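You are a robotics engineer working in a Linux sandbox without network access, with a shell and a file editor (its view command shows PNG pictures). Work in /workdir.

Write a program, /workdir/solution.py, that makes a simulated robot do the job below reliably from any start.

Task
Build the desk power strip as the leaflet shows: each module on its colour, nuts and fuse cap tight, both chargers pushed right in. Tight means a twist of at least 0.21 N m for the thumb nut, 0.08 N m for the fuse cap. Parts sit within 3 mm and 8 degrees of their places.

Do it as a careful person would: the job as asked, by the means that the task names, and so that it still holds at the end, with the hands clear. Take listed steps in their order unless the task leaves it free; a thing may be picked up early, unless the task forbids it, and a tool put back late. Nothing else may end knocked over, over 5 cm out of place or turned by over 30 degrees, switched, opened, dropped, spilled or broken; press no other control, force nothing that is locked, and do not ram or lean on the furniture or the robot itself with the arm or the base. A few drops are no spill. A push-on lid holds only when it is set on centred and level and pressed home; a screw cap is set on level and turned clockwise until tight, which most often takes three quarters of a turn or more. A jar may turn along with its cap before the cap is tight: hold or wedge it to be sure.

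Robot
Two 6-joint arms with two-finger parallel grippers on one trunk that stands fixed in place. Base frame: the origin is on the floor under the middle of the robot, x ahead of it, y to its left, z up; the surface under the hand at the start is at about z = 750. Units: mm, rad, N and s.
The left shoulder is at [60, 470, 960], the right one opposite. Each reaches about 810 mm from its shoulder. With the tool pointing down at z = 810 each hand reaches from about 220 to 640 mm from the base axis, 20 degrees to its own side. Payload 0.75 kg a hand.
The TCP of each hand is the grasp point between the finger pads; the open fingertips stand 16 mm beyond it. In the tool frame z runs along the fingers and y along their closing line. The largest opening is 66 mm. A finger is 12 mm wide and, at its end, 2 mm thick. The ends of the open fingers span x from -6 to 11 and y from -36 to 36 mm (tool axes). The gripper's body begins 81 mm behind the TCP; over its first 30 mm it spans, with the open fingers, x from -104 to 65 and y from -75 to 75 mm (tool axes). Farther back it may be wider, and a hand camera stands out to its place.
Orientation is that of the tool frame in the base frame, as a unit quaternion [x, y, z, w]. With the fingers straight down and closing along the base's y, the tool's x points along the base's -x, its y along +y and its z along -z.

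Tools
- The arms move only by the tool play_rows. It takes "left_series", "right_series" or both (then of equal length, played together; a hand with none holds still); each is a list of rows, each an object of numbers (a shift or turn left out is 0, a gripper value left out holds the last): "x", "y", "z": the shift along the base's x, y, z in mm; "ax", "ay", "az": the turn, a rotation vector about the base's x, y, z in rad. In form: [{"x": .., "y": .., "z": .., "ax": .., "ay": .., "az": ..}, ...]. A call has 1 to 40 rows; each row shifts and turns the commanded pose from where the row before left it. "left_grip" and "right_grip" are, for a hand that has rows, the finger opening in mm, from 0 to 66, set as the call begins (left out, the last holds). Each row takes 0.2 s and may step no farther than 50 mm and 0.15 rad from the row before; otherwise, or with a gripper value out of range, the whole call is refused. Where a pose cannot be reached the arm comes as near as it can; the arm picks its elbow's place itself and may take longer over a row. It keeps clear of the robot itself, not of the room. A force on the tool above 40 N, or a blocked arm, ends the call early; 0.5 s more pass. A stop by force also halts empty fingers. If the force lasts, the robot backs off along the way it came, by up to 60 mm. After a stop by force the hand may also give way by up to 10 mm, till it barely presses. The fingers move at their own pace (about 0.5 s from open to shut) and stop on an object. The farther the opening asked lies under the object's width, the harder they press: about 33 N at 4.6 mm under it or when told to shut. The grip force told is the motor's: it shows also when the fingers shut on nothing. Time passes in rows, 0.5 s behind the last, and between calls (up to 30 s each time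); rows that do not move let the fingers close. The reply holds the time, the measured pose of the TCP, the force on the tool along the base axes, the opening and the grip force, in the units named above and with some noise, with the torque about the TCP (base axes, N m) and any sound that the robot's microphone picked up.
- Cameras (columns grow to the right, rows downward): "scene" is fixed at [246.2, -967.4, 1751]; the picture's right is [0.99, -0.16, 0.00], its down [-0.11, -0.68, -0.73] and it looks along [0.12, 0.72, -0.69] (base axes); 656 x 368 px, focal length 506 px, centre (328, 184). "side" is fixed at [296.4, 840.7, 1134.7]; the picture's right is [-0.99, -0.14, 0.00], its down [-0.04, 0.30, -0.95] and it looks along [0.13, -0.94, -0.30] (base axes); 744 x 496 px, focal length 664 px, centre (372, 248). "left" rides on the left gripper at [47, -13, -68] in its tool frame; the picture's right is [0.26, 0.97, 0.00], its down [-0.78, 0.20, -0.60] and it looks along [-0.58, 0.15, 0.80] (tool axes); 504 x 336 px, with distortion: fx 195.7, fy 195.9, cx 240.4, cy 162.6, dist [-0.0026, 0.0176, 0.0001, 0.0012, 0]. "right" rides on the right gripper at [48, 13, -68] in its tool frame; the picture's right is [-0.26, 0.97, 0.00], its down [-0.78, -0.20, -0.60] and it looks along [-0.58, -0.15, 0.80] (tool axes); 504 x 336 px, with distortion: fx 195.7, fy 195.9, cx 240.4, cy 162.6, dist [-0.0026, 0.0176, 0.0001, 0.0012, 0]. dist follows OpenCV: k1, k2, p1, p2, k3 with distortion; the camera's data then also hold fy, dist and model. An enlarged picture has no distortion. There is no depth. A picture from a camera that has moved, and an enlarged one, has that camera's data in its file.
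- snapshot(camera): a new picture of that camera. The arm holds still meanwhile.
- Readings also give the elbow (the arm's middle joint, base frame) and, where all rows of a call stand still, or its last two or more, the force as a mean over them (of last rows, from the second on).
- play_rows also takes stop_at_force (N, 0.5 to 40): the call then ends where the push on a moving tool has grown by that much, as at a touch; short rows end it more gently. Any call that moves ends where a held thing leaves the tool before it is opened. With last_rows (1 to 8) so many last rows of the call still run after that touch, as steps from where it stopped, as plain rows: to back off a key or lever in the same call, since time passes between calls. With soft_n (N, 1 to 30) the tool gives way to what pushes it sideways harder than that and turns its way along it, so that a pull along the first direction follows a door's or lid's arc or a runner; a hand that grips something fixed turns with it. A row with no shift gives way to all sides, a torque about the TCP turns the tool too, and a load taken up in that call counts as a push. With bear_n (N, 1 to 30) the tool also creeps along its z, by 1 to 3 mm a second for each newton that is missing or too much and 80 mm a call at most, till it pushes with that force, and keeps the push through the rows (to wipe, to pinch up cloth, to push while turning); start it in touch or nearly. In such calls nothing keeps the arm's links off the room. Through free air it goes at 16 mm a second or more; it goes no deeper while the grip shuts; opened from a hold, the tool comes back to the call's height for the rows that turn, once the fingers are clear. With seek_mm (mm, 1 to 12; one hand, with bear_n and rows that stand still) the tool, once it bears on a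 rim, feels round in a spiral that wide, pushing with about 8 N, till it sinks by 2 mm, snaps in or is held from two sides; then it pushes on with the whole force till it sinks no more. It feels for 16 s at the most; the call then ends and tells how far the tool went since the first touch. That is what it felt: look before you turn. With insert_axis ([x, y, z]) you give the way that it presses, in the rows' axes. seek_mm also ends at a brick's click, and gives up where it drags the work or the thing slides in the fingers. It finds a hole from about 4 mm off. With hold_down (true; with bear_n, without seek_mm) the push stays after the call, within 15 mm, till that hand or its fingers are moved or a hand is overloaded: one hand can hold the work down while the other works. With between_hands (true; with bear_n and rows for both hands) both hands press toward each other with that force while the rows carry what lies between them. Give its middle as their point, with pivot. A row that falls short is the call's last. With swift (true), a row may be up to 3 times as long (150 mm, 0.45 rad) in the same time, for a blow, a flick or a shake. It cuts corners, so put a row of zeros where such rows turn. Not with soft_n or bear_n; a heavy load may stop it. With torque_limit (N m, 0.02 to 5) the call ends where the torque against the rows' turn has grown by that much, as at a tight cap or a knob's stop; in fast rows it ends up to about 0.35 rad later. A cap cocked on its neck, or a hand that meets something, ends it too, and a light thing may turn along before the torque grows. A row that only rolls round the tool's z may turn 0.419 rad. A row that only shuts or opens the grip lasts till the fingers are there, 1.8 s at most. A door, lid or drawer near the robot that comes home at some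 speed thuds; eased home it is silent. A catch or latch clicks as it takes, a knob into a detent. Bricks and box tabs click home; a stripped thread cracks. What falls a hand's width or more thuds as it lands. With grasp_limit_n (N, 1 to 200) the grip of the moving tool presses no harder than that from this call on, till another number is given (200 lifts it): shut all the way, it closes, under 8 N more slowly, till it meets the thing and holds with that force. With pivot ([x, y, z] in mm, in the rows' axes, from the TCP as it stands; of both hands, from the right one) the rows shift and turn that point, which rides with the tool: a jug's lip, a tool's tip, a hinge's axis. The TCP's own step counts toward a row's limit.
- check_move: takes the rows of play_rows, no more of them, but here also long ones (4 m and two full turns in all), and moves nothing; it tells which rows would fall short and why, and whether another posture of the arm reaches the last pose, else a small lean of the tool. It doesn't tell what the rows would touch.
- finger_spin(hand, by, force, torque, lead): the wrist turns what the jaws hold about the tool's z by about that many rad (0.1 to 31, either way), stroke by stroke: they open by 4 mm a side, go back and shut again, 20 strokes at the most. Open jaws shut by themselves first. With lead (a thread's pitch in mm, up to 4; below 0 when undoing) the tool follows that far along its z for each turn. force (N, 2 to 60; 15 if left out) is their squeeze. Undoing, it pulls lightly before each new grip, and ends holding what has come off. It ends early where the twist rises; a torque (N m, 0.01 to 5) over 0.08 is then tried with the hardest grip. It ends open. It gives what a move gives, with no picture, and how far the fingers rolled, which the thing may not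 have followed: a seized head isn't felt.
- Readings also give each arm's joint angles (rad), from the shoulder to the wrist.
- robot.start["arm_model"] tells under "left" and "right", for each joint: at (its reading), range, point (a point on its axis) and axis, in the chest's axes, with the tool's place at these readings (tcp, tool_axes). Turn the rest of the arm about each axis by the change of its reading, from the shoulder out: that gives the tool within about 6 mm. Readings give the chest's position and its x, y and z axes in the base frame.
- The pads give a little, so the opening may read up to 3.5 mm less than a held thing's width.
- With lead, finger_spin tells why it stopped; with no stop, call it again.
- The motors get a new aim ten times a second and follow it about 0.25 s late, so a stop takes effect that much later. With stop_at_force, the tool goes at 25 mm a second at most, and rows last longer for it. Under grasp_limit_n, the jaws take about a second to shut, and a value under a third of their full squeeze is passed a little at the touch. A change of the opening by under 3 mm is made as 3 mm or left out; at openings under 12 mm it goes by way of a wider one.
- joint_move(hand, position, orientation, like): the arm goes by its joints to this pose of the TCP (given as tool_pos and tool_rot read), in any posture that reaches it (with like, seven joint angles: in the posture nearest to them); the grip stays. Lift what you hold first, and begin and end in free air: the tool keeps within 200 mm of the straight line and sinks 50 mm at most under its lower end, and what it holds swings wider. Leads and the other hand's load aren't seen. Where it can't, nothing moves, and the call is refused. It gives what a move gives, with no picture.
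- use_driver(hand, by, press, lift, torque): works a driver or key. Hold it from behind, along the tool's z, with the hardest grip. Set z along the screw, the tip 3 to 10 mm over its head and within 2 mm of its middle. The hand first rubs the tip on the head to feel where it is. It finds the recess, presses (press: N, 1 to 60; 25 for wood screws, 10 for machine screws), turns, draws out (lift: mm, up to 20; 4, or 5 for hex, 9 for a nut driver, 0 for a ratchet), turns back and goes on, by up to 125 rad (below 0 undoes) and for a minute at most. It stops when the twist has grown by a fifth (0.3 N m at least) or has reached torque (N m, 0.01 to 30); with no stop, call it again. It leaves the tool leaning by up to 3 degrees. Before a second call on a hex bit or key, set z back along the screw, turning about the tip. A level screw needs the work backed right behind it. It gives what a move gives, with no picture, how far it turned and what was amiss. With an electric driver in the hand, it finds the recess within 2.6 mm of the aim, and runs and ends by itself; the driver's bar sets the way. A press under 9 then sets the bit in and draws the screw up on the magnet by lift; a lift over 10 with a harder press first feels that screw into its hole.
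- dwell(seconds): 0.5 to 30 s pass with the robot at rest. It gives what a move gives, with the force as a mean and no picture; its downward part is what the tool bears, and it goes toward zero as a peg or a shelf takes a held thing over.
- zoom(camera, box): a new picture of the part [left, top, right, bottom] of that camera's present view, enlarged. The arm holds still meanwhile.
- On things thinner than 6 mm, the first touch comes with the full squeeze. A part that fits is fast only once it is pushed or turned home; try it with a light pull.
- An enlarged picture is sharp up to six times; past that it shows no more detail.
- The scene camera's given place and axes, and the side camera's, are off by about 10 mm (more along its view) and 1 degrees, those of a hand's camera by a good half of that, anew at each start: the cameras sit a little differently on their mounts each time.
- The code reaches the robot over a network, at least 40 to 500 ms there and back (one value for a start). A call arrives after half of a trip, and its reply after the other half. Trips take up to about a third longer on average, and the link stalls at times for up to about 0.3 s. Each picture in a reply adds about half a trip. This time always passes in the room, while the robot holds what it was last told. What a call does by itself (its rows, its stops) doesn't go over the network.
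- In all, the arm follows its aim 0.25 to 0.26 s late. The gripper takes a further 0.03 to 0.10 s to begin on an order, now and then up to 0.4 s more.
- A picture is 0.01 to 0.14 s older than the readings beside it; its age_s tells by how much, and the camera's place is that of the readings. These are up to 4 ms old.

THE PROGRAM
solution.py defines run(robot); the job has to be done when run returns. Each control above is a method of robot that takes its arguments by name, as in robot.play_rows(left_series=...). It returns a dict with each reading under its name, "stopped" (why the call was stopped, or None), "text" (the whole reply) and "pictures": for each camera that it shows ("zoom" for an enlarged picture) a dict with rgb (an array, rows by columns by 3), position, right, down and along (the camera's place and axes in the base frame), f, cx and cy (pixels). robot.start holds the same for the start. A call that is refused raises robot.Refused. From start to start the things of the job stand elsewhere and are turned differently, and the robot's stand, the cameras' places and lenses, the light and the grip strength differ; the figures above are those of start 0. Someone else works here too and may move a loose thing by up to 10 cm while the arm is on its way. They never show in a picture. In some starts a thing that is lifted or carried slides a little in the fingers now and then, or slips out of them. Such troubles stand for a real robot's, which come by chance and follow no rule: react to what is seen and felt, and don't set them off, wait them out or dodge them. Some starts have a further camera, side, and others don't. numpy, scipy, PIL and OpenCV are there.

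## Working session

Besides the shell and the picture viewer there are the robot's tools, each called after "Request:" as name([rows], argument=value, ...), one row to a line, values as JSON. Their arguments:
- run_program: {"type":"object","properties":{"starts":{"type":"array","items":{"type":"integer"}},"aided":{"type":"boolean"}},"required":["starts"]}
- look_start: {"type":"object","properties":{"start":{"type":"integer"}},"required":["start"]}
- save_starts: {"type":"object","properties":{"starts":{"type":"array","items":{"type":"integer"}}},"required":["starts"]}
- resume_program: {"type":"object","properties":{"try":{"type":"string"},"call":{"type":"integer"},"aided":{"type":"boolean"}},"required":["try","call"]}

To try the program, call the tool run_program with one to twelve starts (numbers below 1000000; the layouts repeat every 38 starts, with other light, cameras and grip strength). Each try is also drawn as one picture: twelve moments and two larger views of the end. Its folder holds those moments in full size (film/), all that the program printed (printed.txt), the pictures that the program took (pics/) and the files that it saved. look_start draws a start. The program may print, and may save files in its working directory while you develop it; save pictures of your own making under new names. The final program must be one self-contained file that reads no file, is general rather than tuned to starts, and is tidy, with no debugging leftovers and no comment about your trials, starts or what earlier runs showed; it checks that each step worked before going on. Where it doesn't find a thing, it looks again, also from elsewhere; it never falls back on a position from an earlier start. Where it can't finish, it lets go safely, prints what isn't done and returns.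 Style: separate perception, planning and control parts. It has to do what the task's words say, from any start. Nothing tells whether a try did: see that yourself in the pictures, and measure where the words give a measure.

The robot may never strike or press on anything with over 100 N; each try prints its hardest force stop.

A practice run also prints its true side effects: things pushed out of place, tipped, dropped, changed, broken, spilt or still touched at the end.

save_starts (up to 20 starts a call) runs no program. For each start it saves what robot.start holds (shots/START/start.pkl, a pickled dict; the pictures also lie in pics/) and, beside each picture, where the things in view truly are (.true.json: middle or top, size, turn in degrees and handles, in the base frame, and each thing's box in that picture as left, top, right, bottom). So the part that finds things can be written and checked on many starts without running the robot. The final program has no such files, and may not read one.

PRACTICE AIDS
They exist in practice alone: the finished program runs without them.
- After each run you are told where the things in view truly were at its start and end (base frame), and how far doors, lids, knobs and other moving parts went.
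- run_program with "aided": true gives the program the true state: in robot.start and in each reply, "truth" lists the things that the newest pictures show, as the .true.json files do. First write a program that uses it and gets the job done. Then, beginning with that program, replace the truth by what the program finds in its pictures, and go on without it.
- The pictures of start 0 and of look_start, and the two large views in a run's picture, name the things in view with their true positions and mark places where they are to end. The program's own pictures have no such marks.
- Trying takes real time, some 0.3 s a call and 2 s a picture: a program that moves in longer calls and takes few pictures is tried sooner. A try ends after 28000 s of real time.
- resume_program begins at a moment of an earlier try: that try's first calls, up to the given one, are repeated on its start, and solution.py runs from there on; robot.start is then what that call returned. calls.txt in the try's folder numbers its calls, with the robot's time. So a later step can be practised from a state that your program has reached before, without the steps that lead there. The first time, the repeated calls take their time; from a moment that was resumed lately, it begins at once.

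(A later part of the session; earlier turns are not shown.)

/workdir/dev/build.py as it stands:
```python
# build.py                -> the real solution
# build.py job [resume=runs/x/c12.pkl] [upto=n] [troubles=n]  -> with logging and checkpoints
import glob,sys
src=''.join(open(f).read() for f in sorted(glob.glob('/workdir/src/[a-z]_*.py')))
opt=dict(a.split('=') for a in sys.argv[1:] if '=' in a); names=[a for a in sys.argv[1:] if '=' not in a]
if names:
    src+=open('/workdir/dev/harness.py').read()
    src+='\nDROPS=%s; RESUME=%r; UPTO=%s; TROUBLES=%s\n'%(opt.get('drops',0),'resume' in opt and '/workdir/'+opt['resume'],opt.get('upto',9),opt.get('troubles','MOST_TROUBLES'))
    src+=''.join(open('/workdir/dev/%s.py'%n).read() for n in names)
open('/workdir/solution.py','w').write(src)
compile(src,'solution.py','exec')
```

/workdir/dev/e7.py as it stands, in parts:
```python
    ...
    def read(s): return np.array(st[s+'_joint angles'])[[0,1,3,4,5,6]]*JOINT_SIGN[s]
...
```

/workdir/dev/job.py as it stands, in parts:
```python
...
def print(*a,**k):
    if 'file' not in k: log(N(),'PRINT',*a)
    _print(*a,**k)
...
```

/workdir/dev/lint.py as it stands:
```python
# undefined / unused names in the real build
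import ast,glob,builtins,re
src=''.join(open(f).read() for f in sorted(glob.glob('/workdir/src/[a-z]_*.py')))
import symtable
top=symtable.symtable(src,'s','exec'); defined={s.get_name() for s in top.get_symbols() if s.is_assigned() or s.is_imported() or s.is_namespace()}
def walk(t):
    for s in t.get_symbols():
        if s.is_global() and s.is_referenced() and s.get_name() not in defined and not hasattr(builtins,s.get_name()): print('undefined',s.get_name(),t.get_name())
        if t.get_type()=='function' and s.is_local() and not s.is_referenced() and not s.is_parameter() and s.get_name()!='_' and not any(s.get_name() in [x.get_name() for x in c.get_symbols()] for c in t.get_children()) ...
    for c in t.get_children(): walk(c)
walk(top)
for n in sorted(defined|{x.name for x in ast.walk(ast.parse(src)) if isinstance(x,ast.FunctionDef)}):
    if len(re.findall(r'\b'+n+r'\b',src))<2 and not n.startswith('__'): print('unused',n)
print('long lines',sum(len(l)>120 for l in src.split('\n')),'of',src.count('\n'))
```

```bash
cd /workdir; cat src/g_find.py
```

```text
# ======================================================================================
# Perception: finding the loose parts by their colours and their edges.
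# ======================================================================================

def colour_match(kind, T, views, others):
    """How much a part at this pose has its kind's colour in the views."""
    tinted, shares = SHAPES["fuse body" if kind == "fuse" else kind], []
    for view in views:
        eye = apply(inverse(T), view.eye)
        facing = (unit(eye - tinted.skin) * tinted.normals).sum(1) > 0.3
        points = (tinted.skin - tinted.normals)[facing][::3]
        points = apply(T, points[~SHAPES[kind].hides(points, eye, -1.5)])
        shares += list(view.colour_at(COLOURS[kind], points[view.shows(points, others)]))
    return np.mean(shares) if shares else 0.3


def banding(T, views, others):
    """How much the metal ends of a fuse at this pose differ from its body in the views."""
    contrasts = []
    for view in views:
        toward = 3.0 * unit(apply(inverse(T), view.eye) * (1, 1, 0))
        for end, body in ((3, 9), (29, 23)):
            points = apply(T, [about_z(a) @ toward + z * EZ for z in (end, body) for a in (-0.6, 0, 0.6)])
            if view.shows(points, others).all():
                metal, white = view.look_up(view.smooth, view.project(points)).reshape(2, 3, 3)
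                contrasts.append(np.abs(metal - white).mean() / (white.mean() + 8))
    return np.mean(contrasts) if contrasts else 0.2


def ground_at(board, points):
    """The height of the board or the table under each point."""
    return np.where((np.abs(apply(inverse(board), points)[..., :2]) < BOARD_SIZE / 2).all(-1), BOARD_Z, TABLE_Z)


def tops_at(points, bodies, board):
    """The height of what is uppermost under each point."""
    tops, above = ground_at(board, points), points * (1, 1, 0) + (BOARD_Z + 120) * EZ
    for shape, T in bodies:
        plumbs = np.tile(-120 * T[2, :3], (len(points), 1))
        tops = np.maximum(tops, above[:, 2] - 120 * shape.first_touch(apply(inverse(T), above), plumbs))
    return tops


def resting(kind, rotation, point, ground):
    """The pose of a part that lies on the ground, turned so, with its middle over the point."""
    shape = SHAPES[kind]
    lowest = ((shape.skin - shape.centre) @ rotation[2]).min()
    return pose((point[0], point[1], ground - lowest), rotation) @ pose(-shape.centre)


def trued(kind, T):
    """The same pose, a round part being spun about its axis till its y lies level."""
    if kind not in ROUND or math.sin(tilt_of(T)) < 0.02:
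        return T
    return T @ turn(EZ * math.atan2(T[2, 1], T[2, 0]))


def unspun(kind, T, before):
    """The same pose, a round part being spun about its axis as it was before."""
    return pose(T[:3, 3], turn_onto(before[:3, 2], T[:3, 2]) @ before[:3, :3]) if kind in ROUND else T


def stands(kind, board):
    return [board @ pose((x, y, IN_STAND[kind])) for x, y in STANDS.get(kind, ())]


def laid_flat(kind, T, board, leeway=1.0):
    """The pose in which a part near T lies flat on the ground or in its stand, or None if it doesn't."""
    T = trued(kind, T)
    middle = apply(T, SHAPES[kind].centre)
    axis = np.abs(T[2, :3]).argmax()
    up = T[:3, axis] * np.sign(T[2, axis])
    sunk = IN_STAND.get(kind, 0.0) if T[2, 2] > 0.9 else 0.0
    flat = resting(kind, turn_onto(up, EZ) @ T[:3, :3], middle, ground_at(board, middle) + sunk)
    off = difference(flat @ pose(SHAPES[kind].centre), T @ pose(SHAPES[kind].centre))
    return flat if -2.5 < off[2] / leeway < 5 and norm(off[3:]) * SHAPES[kind].radius < 2.0 * leeway else None


# How a part may lie: as it mostly does, flat on any of its sides, or leaning on something.
AS_USUAL, FLAT, ANYHOW = range(3)


def likely_rotations(kind, lying):
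    """The rotations to try, in the board's axes, in one list for each way of lying."""
    if lying == ANYHOW:
        tipped = [about_z(yaw * DEG) @ about_y(tip * DEG) @ rest for rest in (UPRIGHT, about_z(90 * DEG), ON_EDGE)
                  for yaw in (0, 90, 180, 270) for tip in range(5, 180, 10)]
        return [tipped, Rotation.random(160 if kind in ROUND else 400, random_state=1).as_matrix()]
    groups = []
    for rest in USUAL_RESTS[kind] if lying == AS_USUAL else RESTS[kind]:
        upright = abs(rest[2, 2]) > 0.9
        yaws = [0] if upright and kind in ROUND else range(0, 180 if upright else 360, 15)
        groups.append([about_z(yaw * DEG) @ rest for yaw in yaws])
    return groups


def best_views(views, point, others, count):
    """The hands' views that show the surroundings of a point best."""
    ball = point + 14 * np.vstack([np.eye(3), -np.eye(3)[:2]])
    views = [view for view in views if view.camera in SIDES]
    worth = [view.shows(ball, others).mean() ** 2 * min(view.scale(point), 1.5) for view in views]
    return [views[k] for k in np.argsort(worth)[::-1][:count] if worth[k] > 0.05]


def credit(kind, fit, views, others):
    """How well the views bear out a part at a fitted pose, from 0 to 1."""
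    colour = ramp(colour_match(kind, fit.pose, views, others), 0.05, 0.35) if kind in COLOURS else 1.0
    bands = ramp(banding(fit.pose, views, others), 0.06, 0.16) if kind == "fuse" else 1.0
    return fit.support * colour * bands * ramp(fit.count, 15, 60)


Sighting = collections.namedtuple("Sighting", "score kind pose")
BEYOND_DOUBT = 0.8
LOOSE_SIGMA, SNUG_SIGMA = (6, 6, 5, 0.2, 0.2, 0.2), (0.5, 0.5, 0.5, 0.02, 0.02, 0.02)


def fuse_in_stand(T, views, others):
    """The sighting of a fuse in the stand at T; others are the bodies around it, but for the board."""
    fit = fit_pose(SHAPES["stood fuse"], T, views, (3, 3, 1, 0.01, 0.01, 0.01), 7, others)
    others = others + [(SHAPES["board"], fit.pose @ pose((*-np.array(STANDS["fuse"][0]), 0)))]
    alone = fit_pose(SHAPES["fuse"], fit.pose, views, SNUG_SIGMA, 3, others)
    return Sighting(credit("fuse", alone, views, others), "fuse", fit.pose)


def overlaps(kind, T, others, board):
    """Whether a part at this pose would reach deep into the ground, another body or a stand that isn't its own."""
    shape = SHAPES[kind]
    core = apply(T, shape.centre + 0.68 * (shape.skin - shape.centre))
    if kind not in STANDS or T[2, 2] < 0.95:
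        others = others + [(SHAPES["board"], board)]
    return ((core[:, 2] < ground_at(board, core) - 2.5).any()
            or any(other.gap(apply(inverse(place), core), 1.0) < 0 for other, place in others))


class Relief:
    """The heights of what is uppermost around a point, for a part to be let down on."""

    STEPS = np.arange(-64, 65, 2.0)

    def __init__(self, point, bodies, board):
        self.point, self.ground = point, float(ground_at(board, point))
        grid = point + np.array([(x, y, 0) for x in self.STEPS for y in self.STEPS])
        self.heights = tops_at(grid, bodies, board).reshape(len(self.STEPS), -1)

    def let_down(self, kind, T, shifts):
        """The shifts that take a part, moved level by each of these, down till it touches."""
        shape = SHAPES[kind]
        skin = apply(T, shape.skin[::1 + len(shape.skin) // 150])
        middle = apply(T, shape.centre)
        spots = (middle + 0.88 * (skin - middle) - self.point + shifts[:, None])[..., :2]
        i, j = np.clip(np.rint((spots - self.STEPS[0]) / 2).astype(int), 0, len(self.STEPS) - 1).T
        return shifts + np.outer((self.heights[i, j].T - skin[:, 2]).max(1), EZ)


def rough_poses(kind, point, views, others, board, lying):
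    """A few poses near a point, each resting on something, from which to fit a part."""
    shape, relief = SHAPES[kind], Relief(point, others, board)

    def best(starts, spread, step, count):
        level = np.array(list(itertools.product(steps_within(spread, step), steps_within(spread, step), [0])))
        starts = [shifted(T, relief.let_down(kind, T, np.zeros((1, 3)))[0]) for T in starts]
        shifts = np.array([relief.let_down(kind, T, level) for T in starts])
        return promising(shape, starts, shifts, views[:3], step, others, count, colour=COLOURS[kind])

    def tipped(starts, by):
        tips = np.random.default_rng(0).normal(0, by, (12, 3))
        return starts + [swung(T, apply(T, shape.centre), tip) for T in starts for tip in tips]

    groups = [[resting(kind, board[:3, :3] @ rotation, point, BOARD_Z) for rotation in group]
              for group in likely_rotations(kind, lying)]
    if lying != ANYHOW:
        return [T for group in groups for T in best(group, 20, 4.0, 3 if len(groups) == 1 else 2)]
    return [T for group, by in zip(groups, (0.07, 0.17))
            for T in best(tipped(best(group, 20, 4.0, 20), by), 5, 2.5, 8)]


def end_for_end(kind, T):
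    middle = pose(SHAPES[kind].centre)
    return T @ middle @ turn(EY * math.pi) @ inverse(middle)


def polished(kind, T, views, others, board):
    """The best of the fine fits that begin at T and, unless that is a good one, on the ground round about it."""
    shape = SHAPES[kind]
    fits = [fit_pose(shape, T, views, LOOSE_SIGMA, 3, others)]
    flat = laid_flat(kind, T, board, 2.5)
    if flat is not None and 0.35 < credit(kind, fits[0], views, others) < 0.66:
        ends = [flat, end_for_end(kind, flat)] if kind == "cap" else [flat]
        shifts = [np.zeros(3)] + [2.5 * direction(k * math.tau / 5, 0) for k in range(5)]
        fits += [fit_pose(shape, shifted(end, by), views, (3, 3, 1.5, 0.05, 0.05, 0.1), 2.5, others)
                 for end in ends for by in shifts]
    return best_fit(fits)


def identify(kind, point, views, board, others, seats=(), lyings=(AS_USUAL, FLAT, ANYHOW)):
    """The best pose for a part of this kind near a point, where it may also be in a stand or in one of the seats."""
    shape, around_it = SHAPES[kind], others + [(SHAPES["board"], board)]
    views = best_views(views, point, around_it, 6)
    homes = [T for T in stands(kind, board) + list(seats) if norm(T[:2, 3] - point[:2]) < 30]
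    if views and kind == "fuse" and homes and homes[0][2, 3] < BOARD_Z + 1:
        stood = fuse_in_stand(homes.pop(0), views, others)
        if stood.score > 0.5:
            return stood._replace(score=max(stood.score, 0.7))

    def at_home(T):
        return any(norm(T[:2, 3] - home[:2, 3]) < 4 and tilt_of(T) < 0.28 for home in homes)

    fits, starts = [], list(homes)
    for lying in lyings if views else ():
        for T in starts + rough_poses(kind, point, views, around_it, board, lying):
            fit = fit_pose(shape, T, views, LOOSE_SIGMA, 6, around_it)
            if at_home(fit.pose) or not overlaps(kind, fit.pose, others, board):
                fits.append(fit._replace(support=credit(kind, fit, views, around_it) + 0.01 * fit.support))
        starts, best = [], best_fit(fits) if fits else None
        if best and best.support > 0.73 and (at_home(best.pose) or laid_flat(kind, best.pose, board) is not None):
            break
    if not fits:
        return Sighting(0.0, kind, None)
    fit = polished(kind, best_fit(fits).pose, views, around_it, board)
    witnesses = sum(len(visible_edges(view, shape, fit.pose, around_it)[0]) > 25 for view in views)
    return Sighting(credit(kind, fit, views, around_it) * (1.0 if witnesses > 1 else 0.75), kind, fit.pose)


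def likelihood(sighting, board):
    """A sighting's score, raised if the part lies flat on the ground, where little else looks like it."""
    flat = sighting.pose is not None and laid_flat(sighting.kind, sighting.pose, board) is not None
    return sighting.score + 0.18 * flat


def search_grid(board, others, aloft):
    """Points at the height of a part's middle, and which of them are open: those beside the bodies,
    or else those on top of the housing and the cover."""
    xs, ys = np.arange(-620, 621, 5.0), np.arange(-190, 301, 5.0)
    grid = apply(board, np.stack(np.meshgrid(xs, ys, [18.0], indexing="ij"), -1).reshape(-1, 3))
    is_open = np.full(len(grid), not aloft)
    for shape, T in others:
        within = np.abs(apply(inverse(T), grid - 10 * EZ) - shape.centre) < shape.half + 3
        if not aloft:
            is_open &= ~within.all(1)
        elif shape.radius > 200 and shape is not SHAPES["leaflet"]:
            over = within[:, :2].all(1)
            grid[over, 2] = np.maximum(grid[over, 2], BOARD_Z + (60 if shape is SHAPES["housing"] else 26))
            is_open |= over
    return grid, is_open, (len(xs), len(ys))


def likely_spots(colours, views, board, others, aloft=False):
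    """For each colour, the places where the views show it together with edges, the likeliest first."""
    grid, is_open, size = search_grid(board, others, aloft)
    seen, busy, tinted = np.zeros(len(grid)), np.zeros(len(grid)), np.zeros((len(colours), len(grid)))
    for view in views:
        beyond = grid + (grid - view.eye) * (8 if aloft else 16) / (view.eye[2] - grid[:, 2:])
        shown = is_open.copy()
        shown[is_open] = view.shows(beyond[is_open], others, 4.0)
        points = grid[shown]
        seen[shown] += 1
        busy[shown] += view.look_up(cv2.blur(np.linalg.norm(view.field(1.0), axis=2), (5, 5)), view.project(points))
        for row, colour in zip(tinted, colours):
            row[shown] += view.colour_at(colour, points)

    def spread(values, width):
        return cv2.GaussianBlur((values / (seen + 0.5)).reshape(size), (0, 0), width)

    def without_ridges(image):
        ridges = [cv2.morphologyEx(image, cv2.MORPH_OPEN, np.ones(bar, np.uint8)) for bar in ((17, 1), (1, 17))]
        return (image - np.maximum(*ridges)).ravel()

    beside_board = np.maximum(np.abs(apply(inverse(board), grid)[:, :2]) - BOARD_SIZE / 2, 0)
    spots = {}
    for row, colour in zip(tinted, colours):
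        standing_out = np.maximum(spread(row, 1.5) - (0.5 if colour == "white" else 1.0) * spread(row, 7.0), 0)
        worth = without_ridges(standing_out * spread(busy, 2.0) ** (2 if colour == "white" else 1))
        worth *= (is_open | (not aloft)) / (1 + (beside_board ** 2).sum(1) / 60 ** 2)
        spots[colour] = []
        while len(spots[colour]) < 7 and worth.max() > 0.004:
            spots[colour].append(grid[worth.argmax()])
            worth[np.linalg.norm(grid - spots[colour][-1], axis=1) < 30] = 0
    return spots


def find_parts(kinds, views, board, others):
    """Sightings of as many of these parts as the views show; others are the bodies known on the board."""
    wanted, others, found = list(kinds), list(others), []

    def accept(sightings, least):
        for sighting in sorted(sightings, key=lambda sighting: -sighting.score):
            score, kind, T = sighting
            if score > least and kind in wanted and not overlaps(kind, T, others, board):
                wanted.remove(kind)
                others.append((SHAPES[kind], T))
                found.append(sighting)

    for lying, count, least in ((AS_USUAL, 6, 0.65), (AS_USUAL, 6, 0.57), (FLAT, 3, 0.57), (ANYHOW, 3, 0.53)):
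        colours, sightings = sorted({COLOURS[kind] for kind in wanted}), []
        for colour, spots in likely_spots(colours, views, board, others).items() if colours else ():
            for spot in spots[:count]:
                if all(norm(apply(seen.pose, SHAPES[seen.kind].centre) - spot) > 34 for seen in found):
                    sightings += [identify(kind, spot, views, board, others, lyings=[lying])
                                  for kind in sorted(set(wanted)) if COLOURS[kind] == colour]
                    accept(sightings, 0.75)
        accept(sightings, least)
    return found


def find_lost(kind, views, board, others, seats):
    """Sightings of what may be a lost part, on the board or on the strip, the likeliest first."""
    colour, sightings = COLOURS[kind], []
    rows = [likely_spots([colour], views, board, others, aloft)[colour][:4] for aloft in (False, True)]
    for spot in itertools.chain(*itertools.zip_longest(*rows)):
        if spot is not None and all(likelihood(seen, board) < BEYOND_DOUBT for seen in sightings):
            sighting = identify(kind, spot, views, board, others, seats)
            if sighting.score > 0.42:
                sightings.append(sighting)
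    return sorted(sightings, key=lambda sighting: -likelihood(sighting, board))


def find_leaflet(views, board, others):
    """The pose of the leaflet behind the board, or None if the views don't show it."""
    shape, guess = SHAPES["leaflet"], board @ pose((-50, 225, TABLE_Z - BOARD_Z))
    views = sorted(views, key=lambda view: -len(visible_edges(view, shape, guess)[0]))[:5]
    fit = track(shape, guess, views, (8, 8, 1, 0.003, 0.003, 0.03), 70, 0.22, others, (0, 40, 70))
    return fit.pose if fit.support > 0.53 else None


def pocket_places(views, housing):
    """For each kind of module, where along the housing the pockets of its colour lie."""
    kinds = [kind for kind, xs in POCKETS.items() for _ in xs]
    patch = np.array([(x, y, POCKET_FLOOR + 0.3) for x in (-7, 0, 7) for y in (-7, 0, 7)])
    match = 0.1 * np.eye(len(kinds))
    for k, x in enumerate(POCKET_XS):
        points = apply(housing, patch + x * EX)
        shown = [(view, points[view.shows(points, [(SHAPES["housing"], housing)])]) for view in views]
        for n, kind in enumerate(kinds):
            match[n, k] += np.concatenate([[0]] + [view.colour_at(COLOURS[kind], at) for view, at in shown]).mean()
    places = collections.defaultdict(list)
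    for n, k in zip(*linear_sum_assignment(match, maximize=True)):
        places[kinds[n]].append(POCKET_XS[k])
    return dict(places)


def hollowness(view, T, others):
    """How much darker than its rim the middle of the cap's lower end looks, or None if that is out of sight."""
    if unit(view.eye - T[:3, 3]) @ T[:3, 2] > -0.3:
        return None
    T = track(SHAPES["cap"], T, [view], (2, 2, 1, 0.03, 0.03, 0.03), 6, 0.0, others, axes=view.pose[:3, :3]).pose
    angles = np.arange(24) * math.pi / 12
    ring = np.c_[np.cos(angles), np.sin(angles), 0 * angles]
    levels = []
    for points in (np.vstack([2 * ring, 5 * ring]), 10.5 * ring):
        points = apply(T, points - 0.3 * EZ)
        shown = view.shows(points, others)
        if shown.mean() < 0.6:
            return None
        levels.append(np.median(view.look_up(view.smooth, view.project(points[shown])).mean(1)) + 4)
    return 1 - levels[0] / levels[1]


def cap_right_way(T, views, others):
    """The cap's pose with its lower end where the views show the hollow, or None if they can't tell."""
    both = [T, end_for_end("cap", T)]
    seen = [[value for view in views if (value := hollowness(view, end, others)) is not None] for end in both]
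    depths = [np.mean(values) if values else 0.25 for values in seen]
    return both[int(np.argmax(depths))] if abs(depths[0] - depths[1]) > 0.08 else None
```

```bash
cd /workdir; export OMP_NUM_THREADS=1; python3 - <<'EOF'
p='/workdir/src/a_geom.py'
s=open(p).read()
doc='''"""Builds the desk power strip: modules, cover, thumb nuts, fuse, fuse cap and chargers, in the leaflet's order.

The file runs from the bottom layer to the top one:
  models      geometry, the arms' kinematics, the shapes of the kit and the robot
  perception  poses fitted to the edges in pictures, the calibration of arms and cameras, the search for parts
  planning    free ways, grasps, and each part's route through the hands to its seat
  control     the arms, and the skills of looking, handling and fitting, each of which checks its own result
  the job     the leaflet's steps, and what to do after trouble
"""

'''
if not s.startswith('"""'): open(p,'w').write(doc+s)
EOF
python3 dev/build.py; python3 dev/lint.py | grep -v "unused local"; head -14 solution.py; grep -n -i -E "open\(|pickle|import os|log\(|truth|aided|imwrite|debug" solution.py; python3 -c "import solution; print('ok')"; rm -rf __pycache__; cp -r src src_036; cp solution.py solution_036.txt
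```

```text
long lines 0 of 3036
"""Builds the desk power strip: modules, cover, thumb nuts, fuse, fuse cap and chargers, in the leaflet's order.

The file runs from the bottom layer to the top one:
  models      geometry, the arms' kinematics, the shapes of the kit and the robot
  perception  poses fitted to the edges in pictures, the calibration of arms and cameras, the search for parts
  planning    free ways, grasps, and each part's route through the hands to its seat
  control     the arms, and the skills of looking, handling and fitting, each of which checks its own result
  the job     the leaflet's steps, and what to do after trouble
"""

import collections
import copy
import functools
import itertools
662:    r, g, b = np.moveaxis(np.log(cv2.blur(rgb, (3, 3)).astype(np.float32) + 8), -1, 0)
668:    r, g, b = np.moveaxis(np.log(rgb + 8), -1, 0)
892:        field = view.field(max(1.0, 1.4 ** round(math.log(blur, 1.4))))
ok
```

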